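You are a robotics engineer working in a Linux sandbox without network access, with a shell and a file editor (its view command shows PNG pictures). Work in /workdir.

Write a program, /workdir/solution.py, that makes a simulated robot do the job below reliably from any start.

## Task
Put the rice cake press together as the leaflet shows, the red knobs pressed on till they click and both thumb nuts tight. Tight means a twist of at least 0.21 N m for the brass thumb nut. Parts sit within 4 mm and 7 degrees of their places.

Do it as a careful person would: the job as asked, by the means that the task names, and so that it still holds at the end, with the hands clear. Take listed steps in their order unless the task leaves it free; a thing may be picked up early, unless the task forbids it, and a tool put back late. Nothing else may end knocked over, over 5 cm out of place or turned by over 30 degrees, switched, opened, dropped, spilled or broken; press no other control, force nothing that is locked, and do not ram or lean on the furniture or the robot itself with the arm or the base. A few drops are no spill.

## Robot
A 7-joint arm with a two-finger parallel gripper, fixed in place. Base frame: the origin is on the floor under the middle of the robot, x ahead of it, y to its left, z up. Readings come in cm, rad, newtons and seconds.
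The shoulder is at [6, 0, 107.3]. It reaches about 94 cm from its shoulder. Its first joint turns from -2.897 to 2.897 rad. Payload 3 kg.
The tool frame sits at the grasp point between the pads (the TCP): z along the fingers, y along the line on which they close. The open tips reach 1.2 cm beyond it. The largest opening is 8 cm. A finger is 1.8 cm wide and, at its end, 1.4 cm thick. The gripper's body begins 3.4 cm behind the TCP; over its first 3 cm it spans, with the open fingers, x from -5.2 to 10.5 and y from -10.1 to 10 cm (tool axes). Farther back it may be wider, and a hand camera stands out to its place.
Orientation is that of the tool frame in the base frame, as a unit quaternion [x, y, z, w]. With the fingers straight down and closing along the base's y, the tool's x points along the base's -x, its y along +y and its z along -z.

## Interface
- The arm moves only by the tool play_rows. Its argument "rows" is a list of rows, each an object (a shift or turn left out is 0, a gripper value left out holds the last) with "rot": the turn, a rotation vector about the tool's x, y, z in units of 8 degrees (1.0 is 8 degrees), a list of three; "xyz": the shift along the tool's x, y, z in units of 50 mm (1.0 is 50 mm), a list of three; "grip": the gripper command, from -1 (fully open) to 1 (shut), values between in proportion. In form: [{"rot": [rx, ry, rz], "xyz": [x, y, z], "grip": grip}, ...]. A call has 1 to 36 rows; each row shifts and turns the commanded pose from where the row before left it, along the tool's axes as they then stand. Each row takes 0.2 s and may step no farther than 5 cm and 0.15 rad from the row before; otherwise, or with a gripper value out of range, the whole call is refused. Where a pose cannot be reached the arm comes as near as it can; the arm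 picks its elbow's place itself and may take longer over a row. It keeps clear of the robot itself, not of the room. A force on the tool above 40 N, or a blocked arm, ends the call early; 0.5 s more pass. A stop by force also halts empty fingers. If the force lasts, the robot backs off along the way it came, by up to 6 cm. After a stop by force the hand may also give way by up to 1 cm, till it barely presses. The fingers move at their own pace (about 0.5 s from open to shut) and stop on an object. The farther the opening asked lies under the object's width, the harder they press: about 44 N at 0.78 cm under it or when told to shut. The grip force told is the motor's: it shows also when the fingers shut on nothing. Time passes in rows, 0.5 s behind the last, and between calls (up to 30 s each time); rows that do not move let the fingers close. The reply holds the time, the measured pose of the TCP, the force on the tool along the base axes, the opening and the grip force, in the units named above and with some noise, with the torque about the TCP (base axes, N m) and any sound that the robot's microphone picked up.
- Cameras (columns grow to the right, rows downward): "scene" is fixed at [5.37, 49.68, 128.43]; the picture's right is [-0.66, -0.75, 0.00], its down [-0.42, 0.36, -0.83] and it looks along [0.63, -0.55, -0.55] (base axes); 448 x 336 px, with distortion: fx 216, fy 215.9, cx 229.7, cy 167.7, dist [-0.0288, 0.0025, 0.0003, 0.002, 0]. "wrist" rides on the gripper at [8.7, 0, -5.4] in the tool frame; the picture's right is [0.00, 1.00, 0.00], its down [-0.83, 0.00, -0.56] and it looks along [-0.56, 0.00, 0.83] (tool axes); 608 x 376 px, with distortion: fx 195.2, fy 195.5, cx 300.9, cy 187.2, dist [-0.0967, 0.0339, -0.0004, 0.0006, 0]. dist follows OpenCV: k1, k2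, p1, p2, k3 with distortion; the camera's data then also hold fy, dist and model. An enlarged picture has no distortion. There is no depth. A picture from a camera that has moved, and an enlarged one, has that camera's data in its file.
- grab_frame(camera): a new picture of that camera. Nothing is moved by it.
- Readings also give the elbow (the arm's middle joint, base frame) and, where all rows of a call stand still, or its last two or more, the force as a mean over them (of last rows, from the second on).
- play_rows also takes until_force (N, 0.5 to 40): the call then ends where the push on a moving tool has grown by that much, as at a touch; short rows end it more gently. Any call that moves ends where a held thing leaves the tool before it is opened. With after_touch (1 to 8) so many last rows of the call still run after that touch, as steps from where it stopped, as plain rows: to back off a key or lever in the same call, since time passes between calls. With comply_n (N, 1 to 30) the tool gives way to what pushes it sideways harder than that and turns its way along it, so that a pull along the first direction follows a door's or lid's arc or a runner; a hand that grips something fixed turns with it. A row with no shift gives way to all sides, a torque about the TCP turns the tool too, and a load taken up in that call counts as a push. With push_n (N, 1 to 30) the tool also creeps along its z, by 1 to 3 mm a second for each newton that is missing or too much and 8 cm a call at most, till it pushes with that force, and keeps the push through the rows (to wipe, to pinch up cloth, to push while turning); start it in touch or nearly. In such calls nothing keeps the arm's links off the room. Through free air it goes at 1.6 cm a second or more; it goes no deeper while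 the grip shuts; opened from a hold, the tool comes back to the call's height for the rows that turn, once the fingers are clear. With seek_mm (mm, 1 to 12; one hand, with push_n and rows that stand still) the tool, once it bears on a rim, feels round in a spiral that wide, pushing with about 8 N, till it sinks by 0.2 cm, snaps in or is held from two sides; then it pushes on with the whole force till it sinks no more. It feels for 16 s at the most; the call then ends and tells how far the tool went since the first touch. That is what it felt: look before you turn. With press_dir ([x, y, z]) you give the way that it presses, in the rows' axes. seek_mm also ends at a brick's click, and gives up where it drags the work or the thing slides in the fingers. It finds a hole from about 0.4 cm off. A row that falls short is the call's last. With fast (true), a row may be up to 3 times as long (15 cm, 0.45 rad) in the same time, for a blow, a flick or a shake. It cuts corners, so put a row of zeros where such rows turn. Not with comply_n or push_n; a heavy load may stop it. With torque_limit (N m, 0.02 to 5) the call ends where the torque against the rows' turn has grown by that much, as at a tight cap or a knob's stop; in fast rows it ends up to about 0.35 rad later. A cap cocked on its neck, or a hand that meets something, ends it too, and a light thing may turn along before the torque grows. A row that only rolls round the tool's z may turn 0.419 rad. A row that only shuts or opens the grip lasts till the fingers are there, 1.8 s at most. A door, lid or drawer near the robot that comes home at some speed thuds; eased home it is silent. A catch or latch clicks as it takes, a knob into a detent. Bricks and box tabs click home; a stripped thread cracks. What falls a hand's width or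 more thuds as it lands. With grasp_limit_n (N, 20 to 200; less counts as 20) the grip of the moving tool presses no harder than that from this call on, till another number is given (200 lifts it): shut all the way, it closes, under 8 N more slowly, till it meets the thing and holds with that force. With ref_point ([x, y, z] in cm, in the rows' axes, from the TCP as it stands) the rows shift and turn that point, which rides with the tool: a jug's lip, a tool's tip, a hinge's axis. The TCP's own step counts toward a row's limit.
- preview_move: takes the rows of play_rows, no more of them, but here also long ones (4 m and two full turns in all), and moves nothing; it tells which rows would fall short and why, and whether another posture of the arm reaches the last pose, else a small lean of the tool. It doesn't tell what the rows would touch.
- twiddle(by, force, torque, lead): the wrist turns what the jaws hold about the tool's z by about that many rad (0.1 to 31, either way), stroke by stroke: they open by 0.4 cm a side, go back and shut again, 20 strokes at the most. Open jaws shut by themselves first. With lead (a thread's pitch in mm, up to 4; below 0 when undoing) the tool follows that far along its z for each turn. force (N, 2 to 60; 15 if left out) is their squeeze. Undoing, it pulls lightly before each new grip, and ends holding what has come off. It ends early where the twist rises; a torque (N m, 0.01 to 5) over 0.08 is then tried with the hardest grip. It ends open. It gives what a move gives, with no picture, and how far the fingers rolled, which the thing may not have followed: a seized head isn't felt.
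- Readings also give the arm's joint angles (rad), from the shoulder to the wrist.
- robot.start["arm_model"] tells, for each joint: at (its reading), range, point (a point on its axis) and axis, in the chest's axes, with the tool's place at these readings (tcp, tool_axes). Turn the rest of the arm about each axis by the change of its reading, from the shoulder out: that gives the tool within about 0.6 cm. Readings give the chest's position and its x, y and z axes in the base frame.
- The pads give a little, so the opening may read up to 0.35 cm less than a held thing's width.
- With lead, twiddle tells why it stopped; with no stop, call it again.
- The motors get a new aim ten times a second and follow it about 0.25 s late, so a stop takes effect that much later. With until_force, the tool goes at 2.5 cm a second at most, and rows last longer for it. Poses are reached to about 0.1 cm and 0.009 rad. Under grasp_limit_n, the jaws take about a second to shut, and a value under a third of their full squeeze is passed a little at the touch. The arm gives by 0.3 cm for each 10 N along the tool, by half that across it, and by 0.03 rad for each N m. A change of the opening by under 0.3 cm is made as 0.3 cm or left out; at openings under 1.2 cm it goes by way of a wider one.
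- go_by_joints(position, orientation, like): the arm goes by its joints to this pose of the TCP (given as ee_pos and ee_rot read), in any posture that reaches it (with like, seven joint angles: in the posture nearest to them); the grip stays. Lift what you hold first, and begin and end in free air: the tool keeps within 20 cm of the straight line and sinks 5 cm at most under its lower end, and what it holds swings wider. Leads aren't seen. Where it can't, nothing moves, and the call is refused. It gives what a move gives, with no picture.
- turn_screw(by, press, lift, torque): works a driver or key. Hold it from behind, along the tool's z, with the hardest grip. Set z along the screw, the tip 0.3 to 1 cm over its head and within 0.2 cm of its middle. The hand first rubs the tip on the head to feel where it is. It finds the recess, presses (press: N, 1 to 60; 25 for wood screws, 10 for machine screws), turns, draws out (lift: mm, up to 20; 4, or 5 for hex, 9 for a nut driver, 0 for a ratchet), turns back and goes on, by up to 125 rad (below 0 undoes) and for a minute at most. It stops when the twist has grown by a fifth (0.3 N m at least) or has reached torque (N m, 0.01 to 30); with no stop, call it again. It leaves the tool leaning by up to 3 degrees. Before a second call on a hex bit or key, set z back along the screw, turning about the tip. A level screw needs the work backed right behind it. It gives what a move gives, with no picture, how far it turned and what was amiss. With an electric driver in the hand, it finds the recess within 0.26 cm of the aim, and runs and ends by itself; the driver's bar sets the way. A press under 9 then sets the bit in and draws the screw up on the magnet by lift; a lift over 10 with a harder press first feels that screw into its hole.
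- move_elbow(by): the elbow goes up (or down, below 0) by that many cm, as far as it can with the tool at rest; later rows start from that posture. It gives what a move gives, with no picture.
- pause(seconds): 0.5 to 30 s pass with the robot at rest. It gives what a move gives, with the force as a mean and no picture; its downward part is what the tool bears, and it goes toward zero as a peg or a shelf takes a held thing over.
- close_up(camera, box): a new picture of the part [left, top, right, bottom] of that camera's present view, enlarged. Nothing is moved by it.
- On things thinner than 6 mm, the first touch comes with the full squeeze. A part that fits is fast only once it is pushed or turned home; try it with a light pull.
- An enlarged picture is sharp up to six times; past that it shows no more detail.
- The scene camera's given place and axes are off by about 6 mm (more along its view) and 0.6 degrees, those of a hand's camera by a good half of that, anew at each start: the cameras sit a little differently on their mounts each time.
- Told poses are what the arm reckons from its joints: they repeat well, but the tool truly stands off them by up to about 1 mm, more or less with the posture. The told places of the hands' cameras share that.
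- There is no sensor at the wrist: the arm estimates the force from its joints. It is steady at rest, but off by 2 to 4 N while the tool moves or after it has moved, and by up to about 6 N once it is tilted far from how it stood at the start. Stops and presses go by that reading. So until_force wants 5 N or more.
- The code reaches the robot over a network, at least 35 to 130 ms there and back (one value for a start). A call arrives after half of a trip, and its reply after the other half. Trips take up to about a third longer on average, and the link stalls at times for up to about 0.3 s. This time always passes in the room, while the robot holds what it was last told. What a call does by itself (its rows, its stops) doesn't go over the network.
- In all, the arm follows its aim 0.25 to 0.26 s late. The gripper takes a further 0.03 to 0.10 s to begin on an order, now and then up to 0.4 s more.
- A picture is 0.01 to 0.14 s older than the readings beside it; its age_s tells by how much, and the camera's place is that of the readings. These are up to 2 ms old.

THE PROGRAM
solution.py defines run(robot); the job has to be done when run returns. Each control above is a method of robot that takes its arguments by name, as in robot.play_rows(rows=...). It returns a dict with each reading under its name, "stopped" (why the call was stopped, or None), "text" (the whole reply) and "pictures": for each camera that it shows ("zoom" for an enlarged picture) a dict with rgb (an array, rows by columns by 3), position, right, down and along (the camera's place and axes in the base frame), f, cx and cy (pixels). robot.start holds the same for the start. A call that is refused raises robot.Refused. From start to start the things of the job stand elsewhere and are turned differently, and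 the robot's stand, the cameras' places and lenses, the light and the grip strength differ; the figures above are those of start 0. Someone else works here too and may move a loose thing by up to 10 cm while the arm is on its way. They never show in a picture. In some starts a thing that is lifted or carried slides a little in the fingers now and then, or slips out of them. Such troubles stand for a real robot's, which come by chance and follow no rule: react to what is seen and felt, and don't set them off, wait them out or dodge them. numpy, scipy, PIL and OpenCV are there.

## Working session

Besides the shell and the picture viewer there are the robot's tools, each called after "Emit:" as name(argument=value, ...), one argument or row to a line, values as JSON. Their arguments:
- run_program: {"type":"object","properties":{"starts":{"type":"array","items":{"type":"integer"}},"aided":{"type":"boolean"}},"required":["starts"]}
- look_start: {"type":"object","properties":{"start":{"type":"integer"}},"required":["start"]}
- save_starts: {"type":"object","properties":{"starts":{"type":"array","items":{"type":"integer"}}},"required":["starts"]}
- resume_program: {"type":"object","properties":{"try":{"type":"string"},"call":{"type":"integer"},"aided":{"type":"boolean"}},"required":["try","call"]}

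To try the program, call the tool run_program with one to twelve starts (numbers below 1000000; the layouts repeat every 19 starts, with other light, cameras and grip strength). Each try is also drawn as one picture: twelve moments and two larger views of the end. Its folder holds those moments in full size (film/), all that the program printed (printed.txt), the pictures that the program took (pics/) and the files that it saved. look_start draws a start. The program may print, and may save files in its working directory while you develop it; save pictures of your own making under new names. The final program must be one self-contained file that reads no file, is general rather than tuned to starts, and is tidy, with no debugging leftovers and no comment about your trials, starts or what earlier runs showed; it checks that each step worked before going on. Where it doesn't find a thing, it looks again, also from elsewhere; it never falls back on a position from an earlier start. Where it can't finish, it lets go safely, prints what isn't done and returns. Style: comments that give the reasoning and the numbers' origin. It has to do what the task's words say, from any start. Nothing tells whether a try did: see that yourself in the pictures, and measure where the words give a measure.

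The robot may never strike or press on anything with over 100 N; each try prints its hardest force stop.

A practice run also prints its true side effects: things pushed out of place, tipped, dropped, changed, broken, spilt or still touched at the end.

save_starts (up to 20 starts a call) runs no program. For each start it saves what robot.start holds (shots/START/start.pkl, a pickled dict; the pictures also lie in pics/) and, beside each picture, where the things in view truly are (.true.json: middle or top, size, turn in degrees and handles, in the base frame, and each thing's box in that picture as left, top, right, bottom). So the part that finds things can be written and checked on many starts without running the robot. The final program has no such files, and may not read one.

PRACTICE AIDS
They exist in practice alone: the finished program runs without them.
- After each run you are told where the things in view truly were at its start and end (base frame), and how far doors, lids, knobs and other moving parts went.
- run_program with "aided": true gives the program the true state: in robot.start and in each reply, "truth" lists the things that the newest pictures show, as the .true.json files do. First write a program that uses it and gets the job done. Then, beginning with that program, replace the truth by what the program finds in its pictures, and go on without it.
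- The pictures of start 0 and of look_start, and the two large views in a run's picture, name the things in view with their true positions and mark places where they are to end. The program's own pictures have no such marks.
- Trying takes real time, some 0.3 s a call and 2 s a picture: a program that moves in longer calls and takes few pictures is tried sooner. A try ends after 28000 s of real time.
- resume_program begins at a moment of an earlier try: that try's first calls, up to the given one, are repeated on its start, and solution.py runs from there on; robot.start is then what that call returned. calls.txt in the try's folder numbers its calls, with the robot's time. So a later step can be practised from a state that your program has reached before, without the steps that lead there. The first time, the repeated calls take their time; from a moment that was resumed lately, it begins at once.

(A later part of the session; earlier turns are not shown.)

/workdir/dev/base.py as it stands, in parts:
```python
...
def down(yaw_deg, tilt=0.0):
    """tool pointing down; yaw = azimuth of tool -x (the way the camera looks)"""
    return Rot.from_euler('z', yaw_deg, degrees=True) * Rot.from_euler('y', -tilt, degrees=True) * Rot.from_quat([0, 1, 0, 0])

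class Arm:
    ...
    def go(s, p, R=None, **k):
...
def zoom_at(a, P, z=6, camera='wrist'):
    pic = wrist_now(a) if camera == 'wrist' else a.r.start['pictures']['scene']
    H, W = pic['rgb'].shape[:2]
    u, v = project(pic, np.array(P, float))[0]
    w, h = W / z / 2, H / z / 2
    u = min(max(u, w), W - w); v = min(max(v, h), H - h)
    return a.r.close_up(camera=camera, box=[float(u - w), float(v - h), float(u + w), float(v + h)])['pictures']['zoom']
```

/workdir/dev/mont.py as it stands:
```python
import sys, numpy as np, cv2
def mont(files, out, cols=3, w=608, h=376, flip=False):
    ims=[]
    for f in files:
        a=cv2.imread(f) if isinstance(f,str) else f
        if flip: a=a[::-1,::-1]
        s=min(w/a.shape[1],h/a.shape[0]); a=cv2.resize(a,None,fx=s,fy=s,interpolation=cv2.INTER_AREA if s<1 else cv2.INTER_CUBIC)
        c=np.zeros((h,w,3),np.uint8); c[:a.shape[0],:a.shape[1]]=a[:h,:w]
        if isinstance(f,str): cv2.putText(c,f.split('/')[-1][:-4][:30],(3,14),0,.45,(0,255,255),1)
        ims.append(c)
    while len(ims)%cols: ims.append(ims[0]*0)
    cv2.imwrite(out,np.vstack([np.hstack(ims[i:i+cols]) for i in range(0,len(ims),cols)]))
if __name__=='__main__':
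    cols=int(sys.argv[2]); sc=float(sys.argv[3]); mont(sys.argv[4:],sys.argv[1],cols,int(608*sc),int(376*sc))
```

View /workdir/v/a.png

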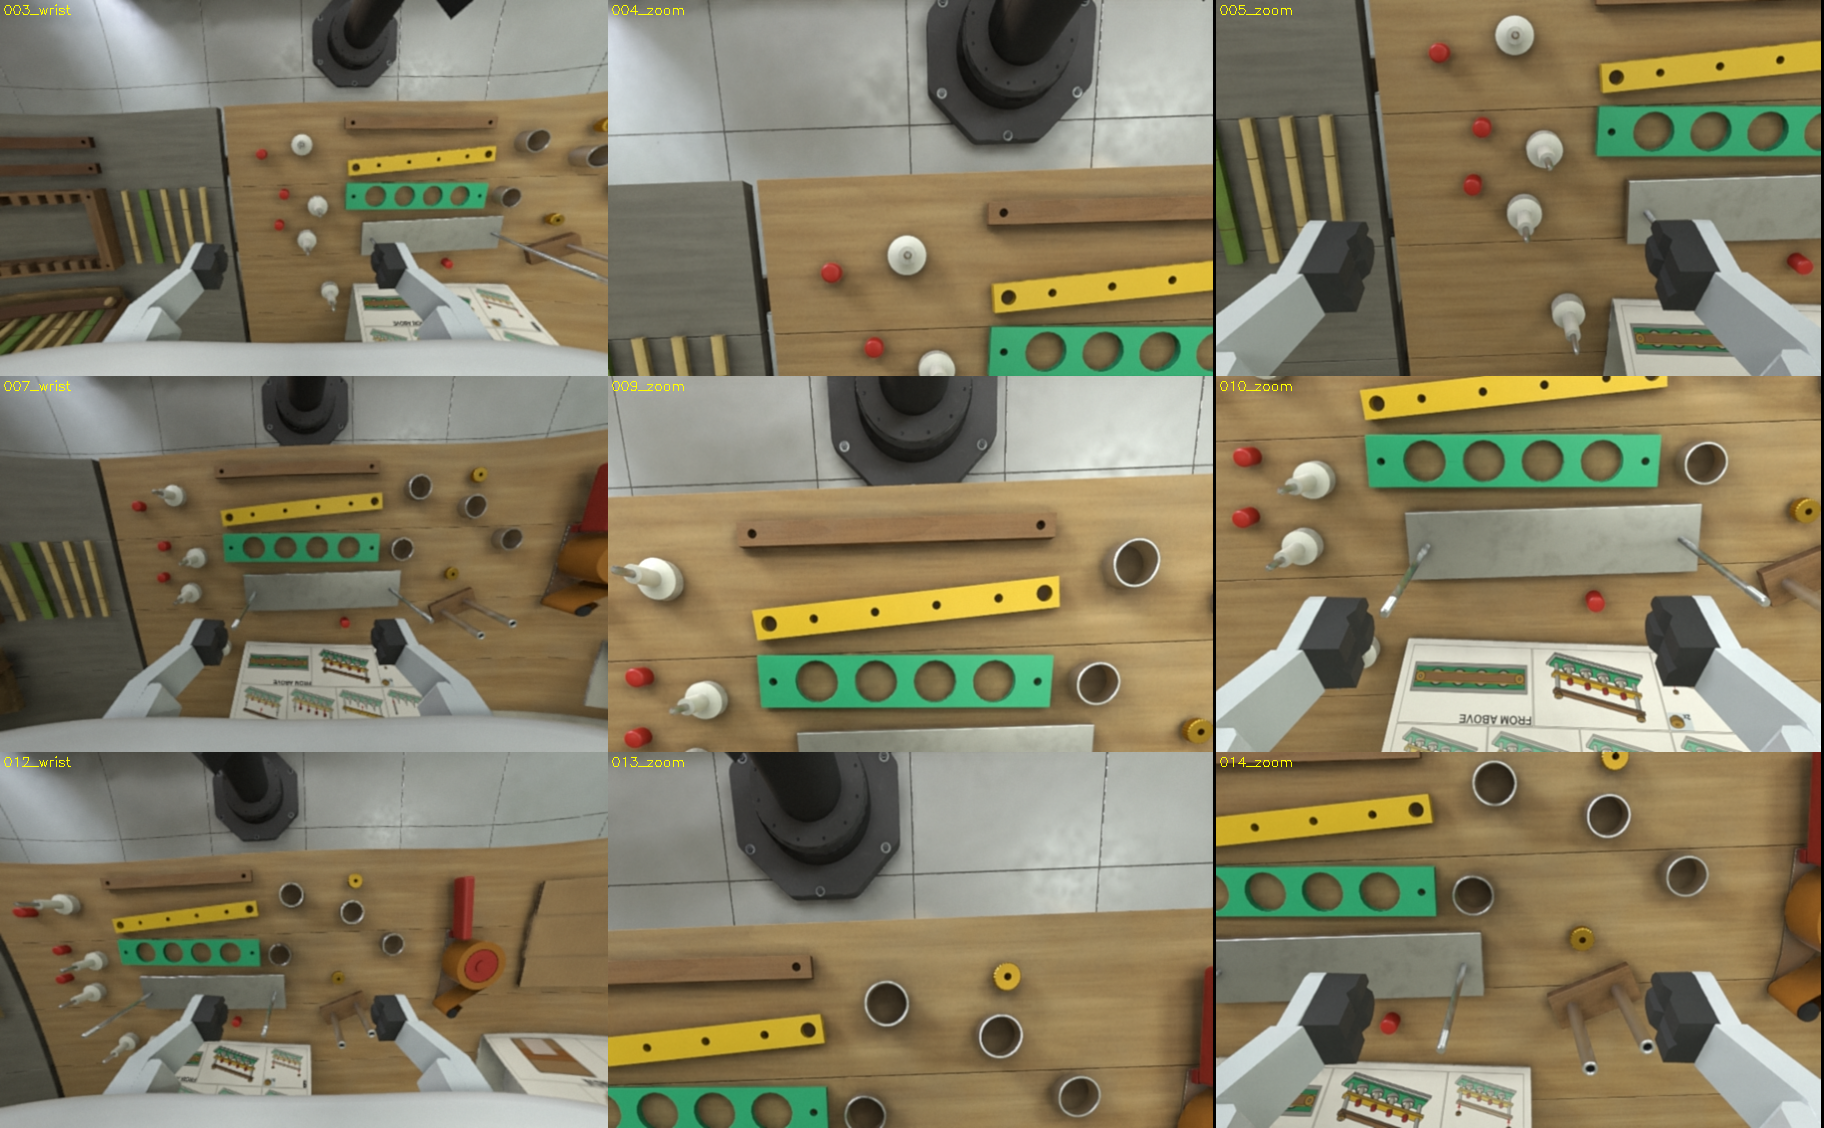

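```bash
cd /workdir; cat dev/base.py > solution.py; cat >> solution.py <<'E'
def run(robot):
    a = Arm(robot)
    T = robot.start['truth']
    def get(n): return [t for t in T if n in t['name']]
    g = get('green')[0]
    yaw = g['yaw'] + 90; n = np.array([np.cos(np.radians(yaw)), np.sin(np.radians(yaw)), 0])
    if n[:2] @ g['centre'][:2] < 0: n = -n
    yaw = np.degrees(np.arctan2(n[1], n[0])); c = np.array(g['centre'])
    a.go([a.p[0], a.p[1], 108])
    log = []
    def ends(t, d):
        e = np.array([np.cos(np.radians(t['yaw'])), np.sin(np.radians(t['yaw'])), 0]); return [np.array(t['centre']) + k * d * e for k in (-1, 1)]
    def view(P, y, tilt, back, h):
        R = down(yaw + y, tilt)
        cam = np.array(P) + Rot.from_euler('z', yaw + y, degrees=True).apply([-back, 0, h])
        a.go(cam - R.apply([8.7, 0, -5.4]), R)
    def shot(tag, P, z):
        p = zoom_at(a, P, z); p['rgb'] = np.array(p['rgb']); log.append((tag, np.array(P), p, a.p.copy(), a.R.as_quat()))
    for y, tilt, back, h in ((-90,0,10,28),(-45,0,8,28),(0,0,8,28),(0,-25,0,28),(0,12,18,30),(45,0,8,28),(90,0,10,28),(90,-20,0,28),(135,0,8,28),(180,0,6,28)):
        view(c, y, tilt, back, h)
        shot('plate', c, 2.2)
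        for P in ends(g, 12): shot('plate', P, 4)
    view(c, 90, 0, 10, 28)
    for nm in ('yellow', 'wooden', 'base'):
        t = get(nm)[0]
        for P in ends(t, 13):
            P[2] = 74
            for y, tilt, back in ((0, -15, 0), (90, 0, 8)):
                view(P, y, tilt, back, 27); shot(nm, P, 6)
    for P in ends(get('base')[0], 15.3):
        P[2] = 88
        for y, tilt, back in ((0, -15, 0), (0, 0, 10), (90, 0, 10)):
            view(P, y, tilt, back, 13); shot('post', P, 5)
    for nm in ('ring', 'tamper', 'tube', 'knob'):
        t = min(get(nm), key=lambda t: np.hypot(*t['centre'][:2]))
        P = np.array(t['centre'])
        a.go([a.p[0], a.p[1], 100])
        for y, tilt, back in ((0, -15, 0), (0, 0, 14), (90, 0, 12), (180, 0, 8)):
            view(P, y, tilt, back, 100 - P[2]); shot(nm, P, 6 if nm != 'tube' else 4)
        view(P, 90, 0, 12, 100 - P[2])
    pickle.dump(log, open('geo.pkl', 'wb'))
E
```

```text
(no output)
```

Emit:
run_program(
  starts=[13],
  aided=true,
)

```text
start 13: the program ran to its end; ended at 153 s after 118 calls; force stops 0; side effects: none; picture: runs/009_start13/film.png
truly, at the start (base frame, cm): press base middle [45.3, 38.5, 81.1], turned -42.0 degrees; green mould plate middle [38.7, 29.7, 73.5], turned -48.0 degrees; yellow press bar middle [33.4, 24.9, 73.6], turned -45.0 degrees; wooden top bar middle [28.8, 20.9, 73.6], turned -49.0 degrees; steel mould ring middle [12.3, 37.7, 74.2], turned -161.0 degrees; white tamper middle [52.3, 12.7, 76.7], turned 137.0 degrees; steel mould ring middle [3.1, 46.6, 74.2], turned -162.0 degrees; white tamper middle [64.9, 18.2, 76.7], turned 81.0 degrees; steel mould ring middle [10.1, 54.5, 74.2], turned 140.0 degrees; white tamper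 middle [59.0, 3.9, 76.7], turned -40.0 degrees; steel mould ring middle [18.4, 49.2, 74.2], turned -15.0 degrees; white tamper middle [70.6, 9.2, 76.7], turned 52.0 degrees; guide tube middle [22.3, 58.6, 79.4], turned -13.0 degrees; guide tube middle [28.1, 57.2, 79.4], turned -13.0 degrees; red knob middle [54.3, 6.8, 73.9], turned -149.0 degrees; red knob middle [56.1, 19.0, 73.9], turned 107.0 degrees
truly, at the end (base frame, cm): press base middle [45.3, 38.5, 81.1], turned -42.0 degrees; green mould plate middle [38.7, 29.7, 73.5], turned -48.0 degrees; yellow press bar middle [33.4, 24.9, 73.6], turned -45.0 degrees; wooden top bar middle [28.8, 20.9, 73.6], turned -49.0 degrees; steel mould ring middle [12.3, 37.7, 74.2], turned -161.0 degrees; white tamper middle [52.3, 12.7, 76.7], turned 137.0 degrees; steel mould ring middle [3.1, 46.6, 74.2], turned -162.0 degrees; white tamper middle [64.9, 18.2, 76.7], turned 81.0 degrees; steel mould ring middle [10.1, 54.5, 74.2], turned 140.0 degrees; white tamper middle [59.0, 3.9, 76.7], turned -40.0 degrees; steel mould ring middle [18.4, 49.2, 74.2], turned -15.0 degrees; white tamper middle [70.6, 9.2, 76.7], turned 52.0 degrees; guide tube middle [22.3, 58.6, 79.4], turned -13.0 degrees; guide tube middle [28.1, 57.2, 79.4], turned -13.0 degrees; red knob middle [54.3, 6.8, 73.9], turned -149.0 degrees; red knob middle [56.1, 19.0, 73.9], turned 107.0 degrees
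 ] -> [48.21, 9.1, 94.63] [-0.359, 0.933, 0.0, 0.001] None [0.0, -0.1, -0.4] [0.925, -0.192, -0.731, 2.595, -0.195, 0.696, -0.38] 106.5
go [54.51 10.25 94.6 ] -> [54.53, 10.26, 94.64] [0.914, -0.406, -0.003, 0.0] None [-0.3, 0.1, 0.0] [1.007, 0.045, -0.799, 2.384, 0.052, 0.731, -2.136] 110.0
go [51.78 12.23 94.6 ] -> [51.77, 12.31, 94.6] [0.934, 0.358, 0.002, -0.001] None [1.5, 0.0, -0.6] [0.972, -0.038, -0.71, 2.464, -0.037, 0.703, -3.585] 113.5
go [54.51 10.25 94.6 ] -> [54.54, 10.22, 94.63] [0.913, -0.407, 0.002, 0.002] None [-0.3, 0.5, 0.3] [0.887, 0.038, -0.677, 2.389, 0.03, 0.723, -2.114] 116.9
go [ 54.54  10.22 100.  ] -> [54.48, 10.16, 99.96] [0.914, -0.407, 0.002, 0.002] None [-0.1, 0.4, -1.2] [0.874, -0.084, -0.661, 2.344, -0.073, 0.862, -2.042] 117.9
go [27.51 63.29 92.53] -> [27.62, 63.34, 92.39] [-0.352, 0.927, -0.049, -0.122] None [0.3, -0.4, 0.3] [1.403, 0.681, -0.255, 1.438, 0.281, 1.293, 0.346] 121.7
go [18.36 55.05 94.6 ] -> [18.34, 54.94, 94.57] [-0.362, 0.932, 0.004, 0.002] None [0.9, 1.5, 0.1] [1.627, 0.209, -0.281, 2.157, 0.082, 0.777, 0.553] 123.2
go [24.51 56.15 94.6 ] -> [24.53, 56.21, 94.66] [0.914, -0.405, 0.0, 0.003] None [0.4, 0.4, -0.2] [1.384, 0.284, -0.136, 2.033, 0.051, 0.834, -1.089] 126.6
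go [21.78 58.13 94.6 ] -> [21.88, 58.16, 94.65] [0.935, 0.356, 0.001, 0.001] None [1.2, -1.1, -0.3] [1.232, 0.311, 0.077, 1.995, -0.037, 0.84, -2.539] 130.1
go [24.51 56.15 94.6 ] -> [24.42, 56.16, 94.66] [0.913, -0.408, 0.001, 0.0] None [-0.5, 0.6, 0.2] [1.382, 0.278, -0.134, 2.044, 0.049, 0.824, -1.079] 133.6
go [ 24.42  56.16 100.  ] -> [24.52, 56.08, 99.95] [0.913, -0.408, 0.001, 0.0] None [1.6, -1.5, 0.2] [1.372, 0.202, -0.126, 2.0, 0.03, 0.942, -1.07] 134.5
go [59.51 11.49 92.53] -> [59.51, 11.58, 92.37] [-0.356, 0.925, -0.045, -0.122] None [-1.0, 1.4, 0.8] [0.838, 0.372, -0.625, 2.025, 0.105, 1.045, -0.578] 138.1
go [50.36  3.25 94.6 ] -> [50.26, 3.22, 94.59] [-0.359, 0.933, -0.001, 0.001] None [0.1, 0.6, 0.7] [0.791, -0.147, -0.728, 2.559, -0.152, 0.696, -0.55] 139.7
go [56.51  4.35 94.6 ] -> [56.53, 4.37, 94.62] [0.915, -0.404, -0.001, 0.001] None [-0.9, 0.0, -0.1] [0.934, 0.091, -0.848, 2.347, 0.101, 0.738, -2.297] 143.2
go [53.78  6.33 94.6 ] -> [53.81, 6.4, 94.62] [0.935, 0.354, -0.002, 0.0] None [1.2, 0.3, -1.3] [-1.443, 0.339, 1.571, 2.41, -0.485, 0.796, -3.382] 149.2
go [56.51  4.35 94.6 ] -> [56.48, 4.35, 94.63] [0.913, -0.408, 0.002, -0.002] None [-0.4, 0.2, 0.7] [-1.108, 0.155, 1.192, 2.351, -0.213, 0.74, -2.061] 152.7
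```

```bash
cd /workdir; ls runs/009*/; python3 dev/mont.py v/a.png 5 0.62 $(ls runs/009*/pics/*zoom.png | tail -34)
```

```text
calls.txt
film
film.png
geo.pkl
pics
printed.txt
solution.py
```

View /workdir/v/a.png

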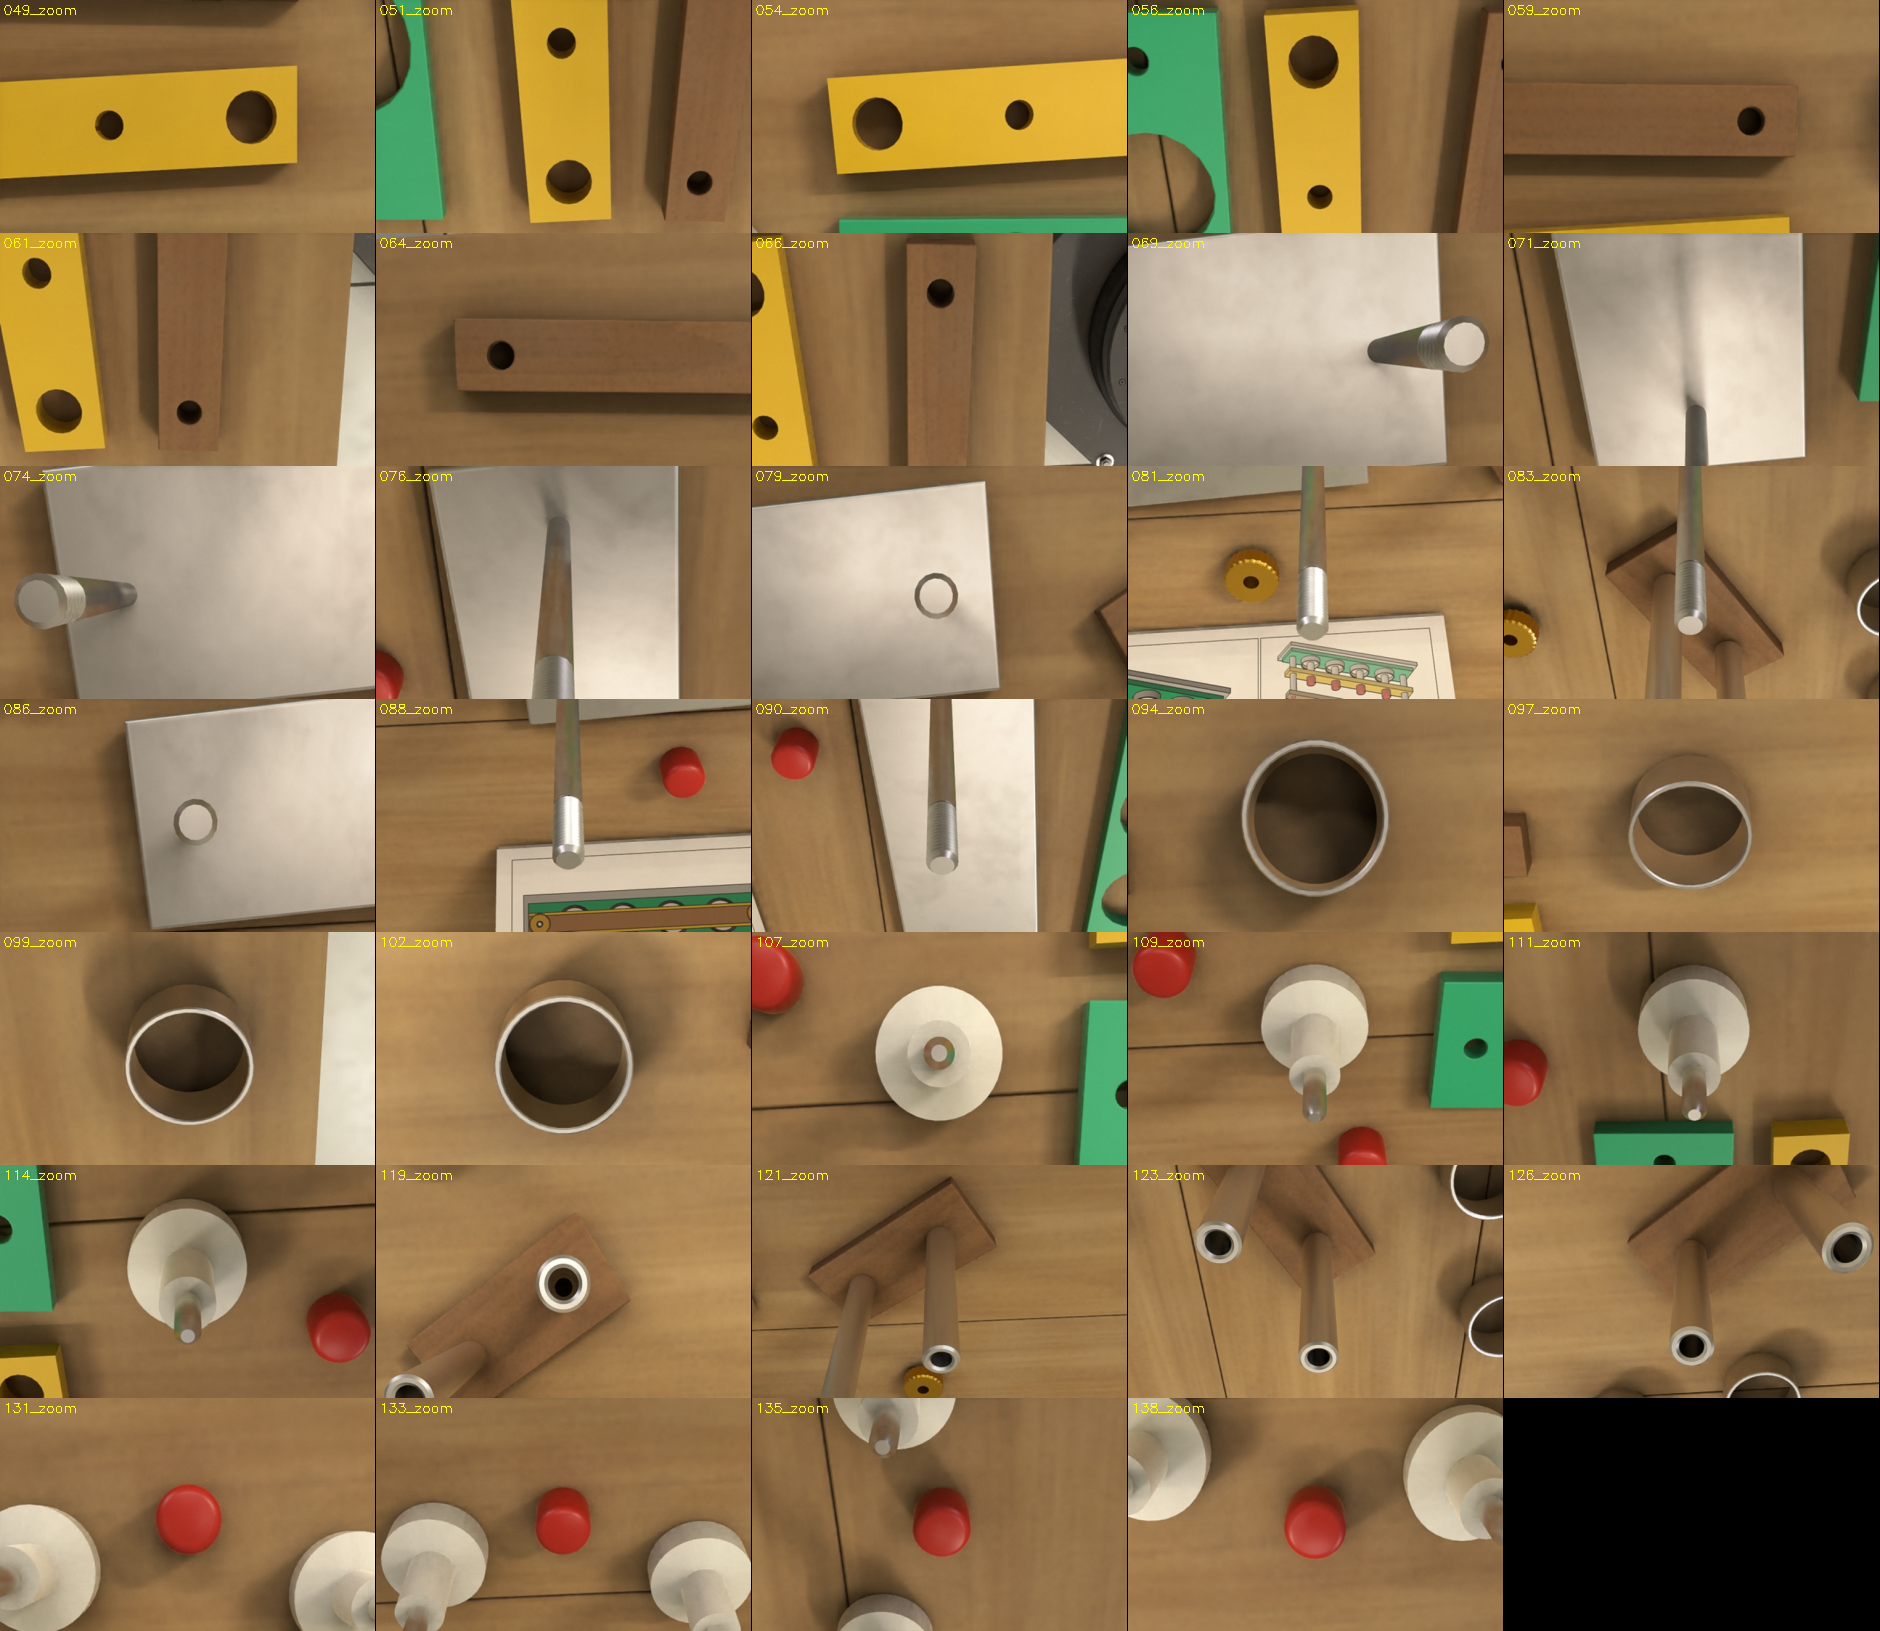

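```bash
cd /workdir; cat > dev/geo.py <<'E'
import pickle, numpy as np, cv2
from scipy.spatial.transform import Rotation as Rot
from scipy.optimize import least_squares
from scipy.ndimage import map_coordinates, gaussian_filter1d
log = pickle.load(open('runs/009_start13/geo.pkl','rb'))
class V:
    def __init__(s,p):
        s.img=p['rgb'].astype(np.float32); s.C0=np.array(p['position']); s.R0=Rot.from_matrix(np.stack([p['right'],p['down'],p['along']],1)).as_matrix(); s.f=p['f']; s.c=np.array([p['cx'],p['cy']])
    def set(s,e):
        s.C=s.C0+s.R0@e[:3]; s.R=s.R0@Rot.from_rotvec(e[3:6]).as_matrix(); s.ff=s.f*(1+e[6]); s.cc=s.c+e[7:9]
    def proj(s,P):
        d=(P-s.C)@s.R; return s.cc+s.ff*d[...,:2]/d[...,2:]
    def ortho(s,c,yaw,w,h,res):
        x,y=np.meshgrid(np.arange(-w/2,w/2+1e-6,res),np.arange(-h/2,h/2+1e-6,res)); P=np.stack([x,-y,0*x],-1)@Rot.from_euler('z',yaw).as_matrix().T+c
        uv=s.proj(P).astype(np.float32); return cv2.remap(s.img,uv[...,0],uv[...,1],cv2.INTER_CUBIC)
def meas(v,ch,P,N,w):
    T=np.cross([0,0,1.],N); uv=v.proj(P); t=v.proj(P+.01*T)-uv; n=np.stack([t[:,1],-t[:,0]],1); n/=np.linalg.norm(n,axis=1)[:,None]
    n*=np.sign(((v.proj(P+.01*N)-uv)*n).sum(1))[:,None]
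    o=np.arange(-w,w+.01,.25); q=uv[:,None]+o[None,:,None]*n[:,None]
    H,W=ch.shape; ok=((q>2)&(q<[W-3,H-3])).all((1,2))
    pr=map_coordinates(ch,[q[...,1],q[...,0]],order=1); g=-gaussian_filter1d(pr,4,axis=1,order=1)*4
    i=g[:,1:-1].argmax(1)+1; r=np.arange(len(P)); a,b,c=g[r,i-1],g[r,i],g[r,i+1]
    d=o[i]+.25*np.clip((a-c)/(2*(a-2*b+c)-1e-9),-1,1)
    return uv+d[:,None]*n,n,ok&(b>8)
def slab(L,Wd,holes):
    P=[];N=[]
    for s in(-1,1):
        x=np.linspace(-1,1,90)*(L/2-.2); P.append(np.stack([x,x*0+s*Wd/2,0*x],1)); N.append(np.tile([0,s,0],(90,1)))
        y=np.linspace(-1,1,20)*(Wd/2-.2); P.append(np.stack([y*0+s*L/2,y,0*y],1)); N.append(np.tile([s,0,0],(20,1)))
    for x,r in holes:
        a=np.arange(48)/48*2*np.pi; d=np.stack([np.cos(a),np.sin(a),0*a],1); P.append(d*r+[x,0,0]); N.append(-d)
    return np.vstack(P),np.vstack(N).astype(float)
def fit(tag,chan,model,x0,free,ws=(25,10,4,3)):
    vs=[V(l[2]) for l in log if l[0]==tag]; chs=[v.img@np.array(chan,np.float32) for v in vs]
    x=np.array(x0,float)
    def world(x):
        P,N=model(x[13:]); R=Rot.from_euler('z',x[12]).as_matrix(); return P@R.T+x[9:12],N@R.T
    for w in ws:
        P,N=world(x); obs=[]
        for v,ch in zip(vs,chs):
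            v.set(x); q,n,ok=meas(v,ch,P,N,w); d=v.C-P; ok&=(d*N).sum(1)/d[:,2]<-0.01; obs.append((q[ok],n[ok],ok))
        def res(y,cat=True):
            z=x.copy(); z[free]=y; P,_=world(z); r=[]
            for v,(q,n,ok) in zip(vs,obs): v.set(z); r.append(((v.proj(P[ok])-q)*n).sum(1)*np.linalg.norm(P[ok]-v.C,axis=1)/v.f*10)
            return np.concatenate(r) if cat else r
        s=least_squares(res,x[free],loss='cauchy',f_scale=w*.05,x_scale='jac'); x[free]=s.x
    print(tag,'rms mm',np.round([np.sqrt(np.median(r**2))*1.48 for r in res(s.x,False) if len(r)],2)); print(np.round(x,4))
    return x
if __name__=='__main__':
    np.set_printoptions(suppress=True,linewidth=200)
    plate=lambda d: slab(33.6,d[0],[(s*d[1],d[2]) for s in(-1,1)]+[(k*d[3],d[4]) for k in(-1.5,-.5,.5,1.5)])
    x0=[0]*9+[38.7,29.7,74,np.radians(-48),6,15.2,.48,6.5,2.47]
    x=fit('plate',[-1,1,0],plate,x0,[0,1,2,3,4,5,9,10,12,13,14,15,16,17])
    x1=fit('plate',[-1,1,0],plate,x,list(range(18)),(4,3))
    x2=fit('plate',[-1,1,0],plate,x,[0,1,2,3,4,5,7,8,9,10,12,13,14,15,16,17],(4,3))
    np.save('dev/eye13.npy',x2[:9])
    yel=lambda d: slab(33.6,d[0],[(s*d[1],d[2]) for s in(-1,1)]+[(k*d[3],d[4]) for k in(-1.5,-.5,.5,1.5)])
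    fit('yellow',[1,1,-1],yel,list(x2[:9])+[33.4,24.9,74.2,np.radians(-45),3.2,15.2,.87,6.5,.48],[9,10,11,12,13,14,15,16,17],(25,12,6,4))
    wood=lambda d: [a[220:] for a in slab(33.6,2.4,[(s*d[0],d[1]) for s in(-1,1)])]
    fit('wooden',[1,1,0],wood,list(x2[:9])+[28.8,20.9,74.2,np.radians(-49),15.2,.48],[9,10,12,13,14],(15,12,6,4))
    fit('base',[0,0,1],lambda d:slab(d[0],d[1],[]),list(x2[:9])+[45.3,38.5,74.,np.radians(-42),35,8.5],[9,10,11,12,13,14],(15,12,6,4))
E
python3 dev/geo.py
```

```text
plate rms mm [0.18 0.16 0.06 0.13 0.15 0.04 0.16 0.11 0.21 0.27 0.48 0.17 0.44 0.54 0.28 0.3  0.07 0.22 0.5  0.15 0.23 0.19 0.1  0.45 0.16 0.3  0.09 0.17 0.16 0.26]
[-0.0409 -0.275   0.8077  0.0014  0.0039 -0.0016  0.      0.      0.     38.7253 29.7547 74.     -0.8347  5.9854 15.2143  0.4774  6.8006  2.4523]
plate rms mm [0.14 0.3  0.11 0.14 0.11 0.08 0.25 0.18 0.27 0.24 0.13 0.14 0.21 0.3  0.13 0.33 0.05 0.13 0.5  0.24 0.39 0.14 0.07 0.23 0.23 0.33 0.1  0.16 0.07 0.21]
[-0.0118 -0.2804  0.7645  0.002   0.0015  0.0007  0.0037 -0.3325  0.0132 38.7267 29.7507 73.94   -0.8378  5.9971 15.2039  0.4678  6.7976  2.4437]
plate rms mm [0.13 0.27 0.1  0.11 0.2  0.05 0.14 0.07 0.17 0.26 0.46 0.17 0.45 0.58 0.32 0.35 0.07 0.17 0.4  0.19 0.3  0.25 0.08 0.38 0.17 0.26 0.1  0.18 0.13 0.27]
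[-0.0474 -0.2668  0.8056  0.0017  0.0035 -0.0014  0.     -0.336   0.0109 38.7259 29.7552 74.     -0.8349  5.9862 15.216   0.4788  6.8016  2.4526]
yellow rms mm [0.09 0.05 0.12 0.28]
[-0.0474 -0.2668  0.8056  0.0017  0.0035 -0.0014  0.     -0.336   0.0109 33.3957 24.9434 74.188  -0.7835  3.2275 15.1943  0.8862  6.7866  0.4984]
wooden rms mm [0.72 0.06 0.17 0.11]
[-0.0474 -0.2668  0.8056  0.0017  0.0035 -0.0014  0.     -0.336   0.0109 28.8882 20.8825 74.2    -0.8517 15.192   0.4812]
base rms mm []
[ -0.0474  -0.2668   0.8056   0.0017   0.0035  -0.0014   0.      -0.336    0.0109  44.9166  37.9857 100.0857  -0.7319  25.9616   0.0175]
```

```bash
cd /workdir; cat > dev/geo2.py <<'E'
from geo import *
import re
np.set_printoptions(suppress=True,linewidth=200)
am=pickle.load(open('shots/13/start.pkl','rb'))['arm_model']
Q={}
for l in open('runs/009_start13/printed.txt'):
    m=re.findall(r'\[[^\]]*\]',l)
    if l.startswith('go'): Q[tuple(eval(m[1]))]=np.array(eval(m[4]))
def axes(q):
    pts=np.array(am['point'])+[0,0,107.3]; ax=np.array(am['axis']); R=np.eye(3); t=np.zeros(3); out=[]
    for i in range(7):
        p=R@pts[i]+t; a=R@ax[i]; out.append((p,a)); D=Rot.from_rotvec(a*(q[i]-am['at'][i])).as_matrix(); R=D@R; t=D@(t-p)+p
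    return out
L=[l for l in log if l[0]=='plate']
vs=[V(l[2]) for l in L]; AX=[axes(Q[tuple(l[3])]) for l in L]
print([np.round(vs[i].C0-vs[i+2].C0,2) for i in range(0,30,3)])
def setv(k,x):
    v=vs[k]; v.set(x); w=sum(a*d for (p,a),d in zip(AX[k],x[18:25])); t=sum(np.cross(a*d,v.C-p) for (p,a),d in zip(AX[k],x[18:25]))
    v.C=v.C+t; v.R=Rot.from_rotvec(w).as_matrix()@v.R
plate=lambda d: slab(33.6,d[0],[(s*d[1],d[2]) for s in(-1,1)]+[(k*d[3],d[4]) for k in(-1.5,-.5,.5,1.5)])
def world(x):
    P,N=plate(x[13:18]); R=Rot.from_euler('z',x[12]).as_matrix(); return P@R.T+x[9:12],N@R.T
x=np.array([-0.0474,-0.2668,0.8056,0.0017,0.0035,-0.0014,0.,-0.336,0.0109,38.7259,29.7552,74.,-0.8349,6,15.2,0.4788,6.8,2.4526]+[0]*7)
P,N=world(x); obs=[]
for k,v in enumerate(vs):
    setv(k,x); q,n,ok=meas(v,v.img@np.array([-1,1,0],np.float32),P,N,6); d=v.C-P; ok&=(d*N).sum(1)/d[:,2]<-0.01; obs.append((q[ok],n[ok],ok))
for name,free in (('he',[]),('he+f',[6]),('he+c',[7,8]),('he+z',[11]),('he+j',[19,20,21,22,23]),('he+j+f',[6,19,20,21,22,23]),('all',[6,7,8,11,19,20,21,22,23])):
    free=[0,1,2,3,4,5,9,10,12,13,15,17]+free
    def res(y,cat=True):
        z=x.copy(); z[7:9]=0; z[free]=y; P,_=world(z); r=[]
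        for k,(v,(q,n,ok)) in enumerate(zip(vs,obs)): setv(k,z); r.append(((v.proj(P[ok])-q)*n).sum(1)*np.linalg.norm(P[ok]-v.C,axis=1)/v.f*10)
        return np.concatenate(r+[z[18:]*200]) if cat else r
    s=least_squares(res,x[free],loss='cauchy',f_scale=.3,x_scale='jac'); z=x.copy(); z[7:9]=0; z[free]=s.x
    print(name,np.round(np.median(np.abs(s.fun))*1.48,3),np.round(z,4))
E
python3 dev/geo2.py
```

```text
[array([ 0.03, -0.02, -0.01]), array([-0.03,  0.02,  0.  ]), array([ 0.01, -0.01,  0.01]), array([0.  , 0.01, 0.  ]), array([-0.02, -0.01, -0.01]), array([0.04, 0.  , 0.03]), array([0.01, 0.01, 0.  ]), array([0.  , 0.01, 0.  ]), array([0.02, 0.02, 0.  ]), array([-0.01,  0.  ,  0.  ])]
he 0.216 [ 0.0039 -0.2886  0.8112  0.001   0.0012  0.0018  0.      0.      0.     38.7251 29.7542 74.     -0.839   5.985  15.2     0.4708  6.8     2.4514  0.      0.      0.      0.      0.      0.
  0.    ]
he+f 0.215 [ 0.0207 -0.3013  0.6796  0.0005  0.0004  0.0022  0.005   0.      0.     38.7269 29.7541 74.     -0.8396  5.9876 15.2     0.4679  6.8     2.4505  0.      0.      0.      0.      0.      0.
  0.    ]
he+c 0.223 [-0.0006 -0.2826  0.8093  0.0013  0.0003  0.0026  0.     -0.4514 -0.0495 38.7255 29.7548 74.     -0.8399  5.9864 15.2     0.4713  6.8     2.4513  0.      0.      0.      0.      0.      0.
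  0.    ]
he+z 0.207 [ 0.002  -0.2736  0.8677  0.0025  0.0013  0.0015  0.      0.      0.     38.7249 29.7508 73.9319 -0.8387  5.9963 15.2     0.4646  6.8     2.445   0.      0.      0.      0.      0.      0.
  0.    ]
he+j 0.166 [ 0.016  -0.2671  0.8604  0.0026  0.0015 -0.0003  0.      0.      0.     38.8634 29.7436 74.     -0.8382  5.9976 15.2     0.4636  6.8     2.4457  0.     -0.0001 -0.002  -0.0016 -0.001   0.0002
  0.    ]
he+j+f 0.163 [ 0.0174 -0.2739  0.7904  0.0023  0.0013  0.      0.0026  0.      0.     38.8563 29.7412 74.     -0.8384  5.9986 15.2     0.4623  6.8     2.4453  0.     -0.0002 -0.0019 -0.0014 -0.001   0.0002
  0.    ]
all 0.167 [ 0.0078 -0.2739  0.7865  0.0022  0.001   0.0004  0.0027 -0.3194  0.044  38.8419 29.7359 73.9869 -0.8385  5.9993 15.2     0.463   6.8     2.4453  0.     -0.0002 -0.0017 -0.0011 -0.001   0.0001
  0.    ]
```

```bash
cd /workdir; cat > dev/geo3.py <<'E'
from geo import *
from mont import mont
e=np.load('dev/eye13.npy')
prof={'ring':[(2.375,0),(2.375,2.4),(2.2,2.4),(2.2,0)],'tamper':[(2.1,0),(2.1,1.4),(.8,1.4),(.8,5),(.4,5),(.4,7),(.2,7.4)],'tube':[(.8,1.2),(.8,11.6),(.48,11.7)],'knob':[(1.1,0),(1.1,1.6),(.8,1.9)],'post':[(.4,1),(.4,13.9),(.4,16.1),(.3,16.2)]}
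cen={'ring':[12.3,37.7],'tamper':[52.3,12.7],'tube':[22.3,58.6],'knob':[54.3,6.8]}
ims=[]
for tag in ('ring','tamper','tube','knob','post'):
    L=[l for l in log if l[0]==tag]
    v=V(L[0][2]); v.set(e); top={'ring':2.4,'tamper':1.4,'tube':11.7,'knob':1.7,'post':16.2}[tag]; rm={'ring':2.7,'tamper':2.4,'tube':1.0,'knob':1.3,'post':.55}[tag]
    c=np.array([*L[0][1][:2],73+top]); a=np.arange(90)/90*2*np.pi; d=np.stack([np.cos(a),np.sin(a),0*a],1); rr=np.arange(0,rm,.01)
    def pol(c): 
        uv=v.proj(c+rr[None,:,None]*d[:,None]).astype(np.float32); return cv2.remap(v.img,uv[...,0],uv[...,1],cv2.INTER_LINEAR)
    for st in (.05,.01,.003):
        c=max((c+[i*st,j*st,0] for i in range(-5,6) for j in range(-5,6)),key=lambda c:(np.diff(pol(c).mean(0),axis=0)**2).sum())
    g=np.linalg.norm(np.diff(pol(c).mean(0),axis=0),axis=1); print(tag,c.round(3),[(round(rr[i]+.005,3),int(g[i])) for i in range(1,len(g)-1) if g[i]>g[i-1] and g[i]>=g[i+1] and g[i]>3])
    for l in L[1:3]:
        v2=V(l[2]); v2.set(e); im=cv2.resize(v2.img,None,fx=3,fy=3,interpolation=cv2.INTER_CUBIC).clip(0,255).astype(np.uint8)[...,::-1].copy(); al=[]
        for r,z in prof[tag]:
            uv=(v2.proj(np.array([c[0],c[1],73+z])+r*d[::2])+.5)*3-.5; al.append(uv)
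            for p in uv: cv2.circle(im,tuple(np.round(p).astype(int)),1,(255,0,0),-1)
        al=np.vstack(al[1:] if tag=='post' else al); lo=np.maximum(al.min(0)-30,0).astype(int); hi=(al.max(0)+30).astype(int); ims.append(im[lo[1]:hi[1],lo[0]:hi[0]])
mont(ims,'v/a.png',5,380,600)
E
python3 dev/geo3.py
```

```text
ring [12.326 37.707 75.4  ] [(np.float64(1.985), 15), (np.float64(2.175), 21), (np.float64(2.235), 19), (np.float64(2.355), 25), (np.float64(2.405), 10)]
tamper [52.307 12.713 74.4  ] [(np.float64(0.225), 10), (np.float64(0.325), 8), (np.float64(0.505), 6), (np.float64(0.575), 11), (np.float64(1.035), 4), (np.float64(2.125), 50)]
tube [22.323 58.68  84.7  ] [(np.float64(0.185), 6), (np.float64(0.335), 4), (np.float64(0.455), 51), (np.float64(0.555), 63), (np.float64(0.705), 57), (np.float64(0.795), 29)]
knob [54.287  6.767 74.7  ] [(np.float64(1.015), 3), (np.float64(1.085), 9)]
post [34.144 48.765 89.2  ] [(np.float64(0.305), 73), (np.float64(0.395), 82)]
```

View /workdir/v/a.png

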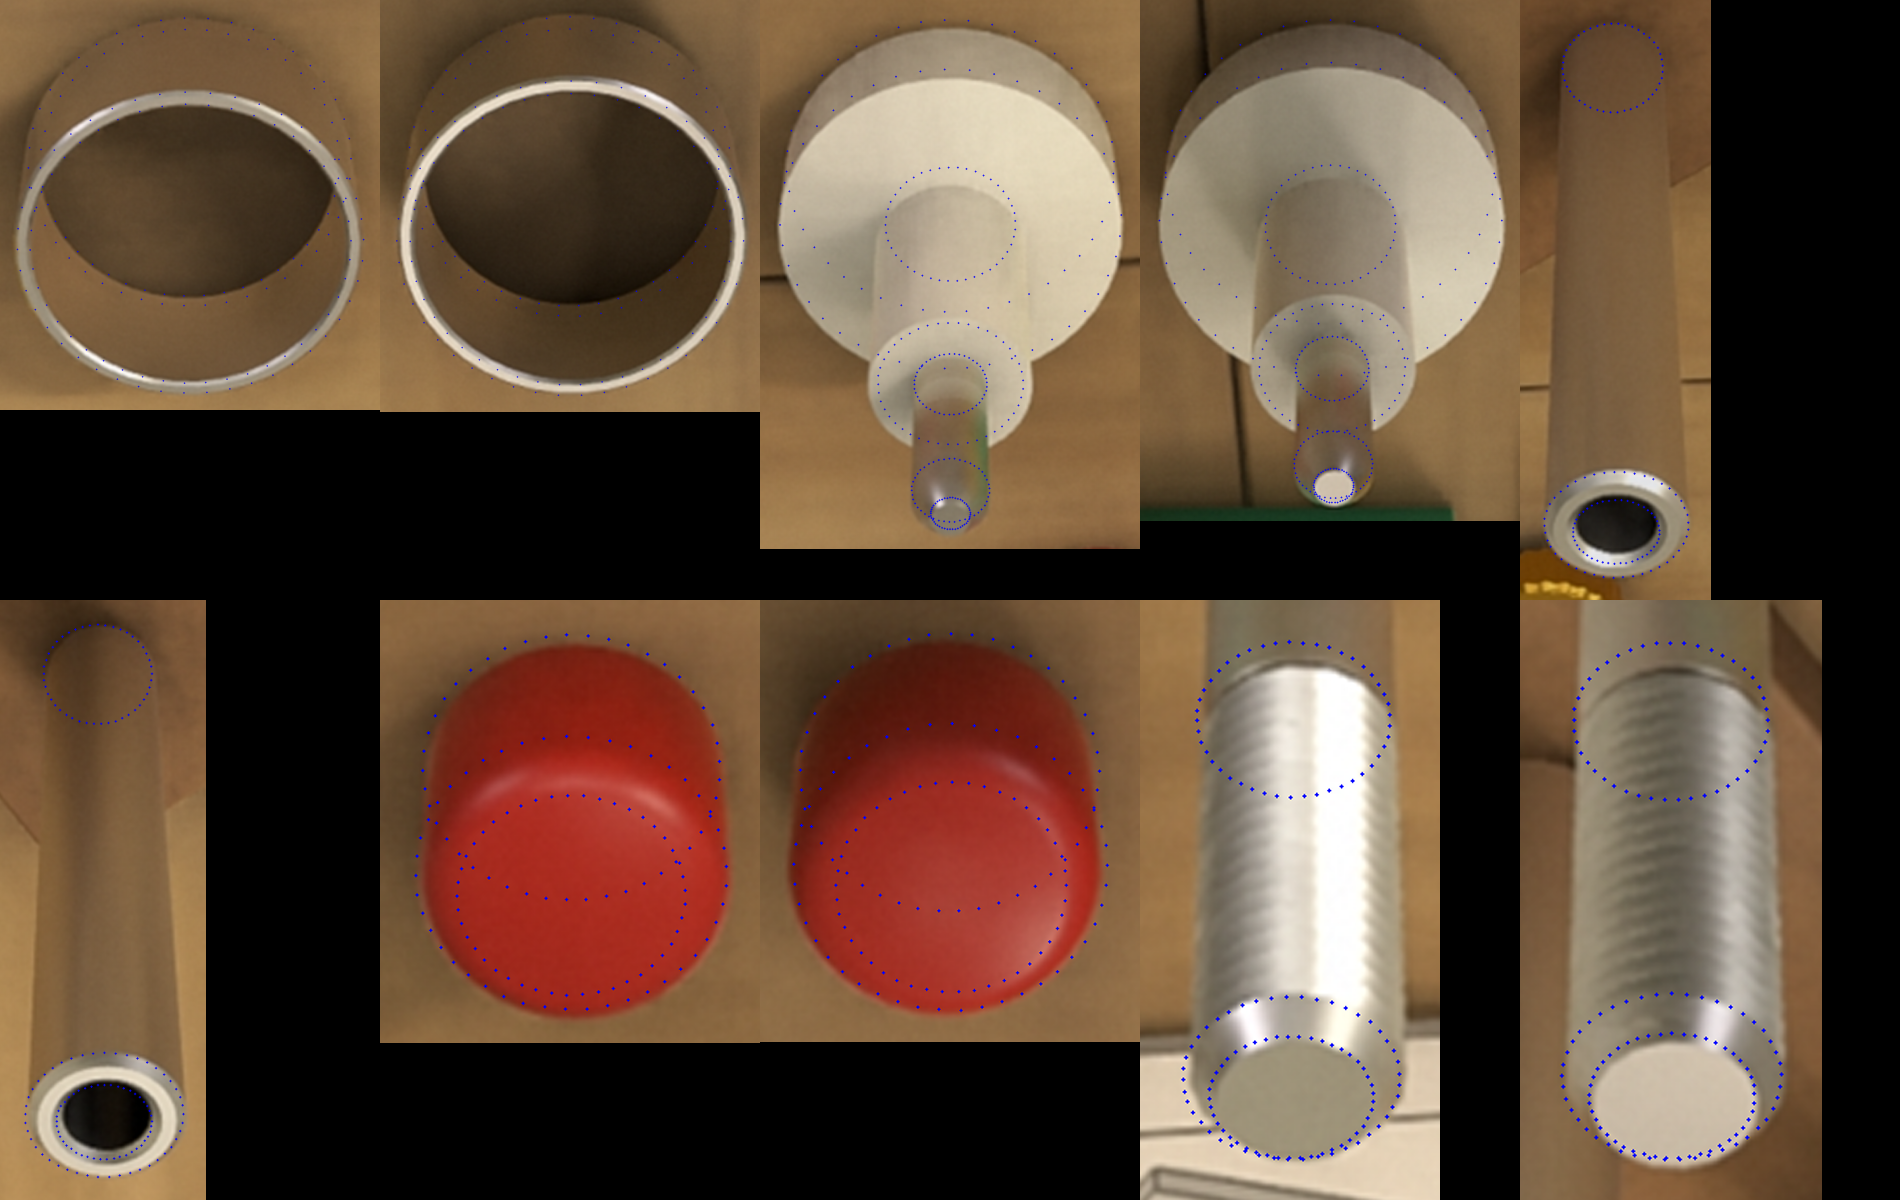

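```bash
mkdir -p /workdir/src; cd /workdir; cat > src/10_head.py <<'E'
"""Puts the rice cake press together as its leaflet shows.

Lengths are in cm, angles in degrees unless said otherwise, places in the base frame.
"""
import cv2
import numpy as np
from scipy import ndimage
from scipy.optimize import least_squares
from scipy.spatial.transform import Rotation

UP = np.array([0.0, 0.0, 1.0])
TABLE = 73.0                                # height of the work table's top
SHOULDER = np.array([6.0, 0.0, 107.3])
CAMERA = np.array([8.7, 0.0, -5.4])         # the hand camera in the tool frame
POST_X = 15.2
CUP_X = (-10.2, -3.4, 3.4, 10.2)
# length, width, thickness, holes (place along the bar, radius)
SLABS = {
    "base": (35.0, 8.5, 1.0, []),
    "plate": (33.6, 6.0, 1.0, [(-POST_X, 0.465), (POST_X, 0.465)] + [(x, 2.447) for x in CUP_X]),
    "press bar": (33.6, 3.2, 1.2, [(-POST_X, 0.88), (POST_X, 0.88)] + [(x, 0.49) for x in CUP_X]),
    "top bar": (33.6, 2.4, 1.2, [(-POST_X, 0.475), (POST_X, 0.475)]),
}


def heading(yaw):
    return np.array([np.cos(np.radians(yaw)), np.sin(np.radians(yaw)), 0.0])


def about_z(yaw):
    return Rotation.from_euler("z", yaw, degrees=True)


def wrap(angle, low=-180.0, period=360.0):
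    return (angle - low) % period + low


def at_height(p, z):
    return np.array([p[0], p[1], z], float)


def flat_distance(a, b):
    return float(np.hypot(a[0] - b[0], a[1] - b[1]))


def azimuth(p):
    return float(np.degrees(np.arctan2(p[1] - SHOULDER[1], p[0] - SHOULDER[0])))


def hand_down(yaw, tilt=0.0):
    """Fingers down. The camera looks toward `yaw`; `tilt` swings the fingertips that way."""
    return about_z(yaw) * Rotation.from_euler("y", 180.0 - tilt, degrees=True)


def yaw_of(rot):
    y = rot.apply([0.0, 1.0, 0.0])
    return float(np.degrees(np.arctan2(-y[0], y[1])))
E
cat > dev/exp_survey.py <<'E'
import pickle
def run(robot):
    import sys; sys.path.insert(0, '/workdir/dev')
    a = Arm(robot); log = []
    g = [t for t in robot.start['truth'] if 'green' in t['name']][0]
    yaw = g['yaw'] + 90; n = np.array([np.cos(np.radians(yaw)), np.sin(np.radians(yaw)), 0])
    if n[:2] @ g['centre'][:2] < 0: n = -n
    yaw = np.degrees(np.arctan2(n[1], n[0])); u = np.array([-n[1], n[0], 0]); c = np.array(g['centre'])
    def rest(): a.last = robot.play_rows(rows=[dict(xyz=[0,0,0])] * 2)
    def keep(tag, p): p['rgb'] = np.array(p['rgb']); log.append((tag, p, {k: v for k, v in a.last.items() if k not in ('pictures', 'truth')}))
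    a.go([a.p[0], a.p[1], 108])
    for du in (-40, -20, 0, 20, 40):
        R = down(yaw, -12)
        p = c + du * u - 2 * n + [0, 0, 42] - R.apply([8.7, 0, -5.4])
        d = np.hypot(p[0] - 6, p[1])
        if d > 70: p[:2] = [6, 0] + (p[:2] - [6, 0]) * 70 / d
        a.go(p, R)
        keep('survey', robot.close_up(camera='wrist', box=[114, 8, 494, 243])['pictures']['zoom'])
    for y, tilt, back, h in ((-80,0,10,28),(-30,-25,0,28),(20,12,18,28),(70,-25,0,28),(120,0,10,28),(170,-15,2,28)):
        R = down(yaw + y, tilt)
        a.go(c + Rot.from_euler('z', yaw + y, degrees=True).apply([-back, 0, h]) - R.apply([8.7, 0, -5.4]), R); rest()
        keep('cal', zoom_at(a, c, 2.0))
    a.go(c + [0, 0, 27], down(yaw + 90))
    for du, dw, y in ((-30, 10, 60), (-30, -5, 0), (0, 10, 20), (30, 15, 60), (30, -5, 0)):
        R = down(yaw + y, -15)
        p = c + du * u + dw * n + [0, 0, 28] - R.apply([8.7, 0, -5.4])
        d = np.hypot(p[0] - 6, p[1])
        if d > 70: p[:2] = [6, 0] + (p[:2] - [6, 0]) * 70 / d
        a.go(p, R)
        keep('wide', robot.grab_frame(camera='wrist')['pictures']['wrist'])
    pickle.dump(log, open('survey.pkl', 'wb'))
E
grep -v "print('go'" dev/base.py | cat - dev/exp_survey.py > solution.py
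```

```text
(no output)
```

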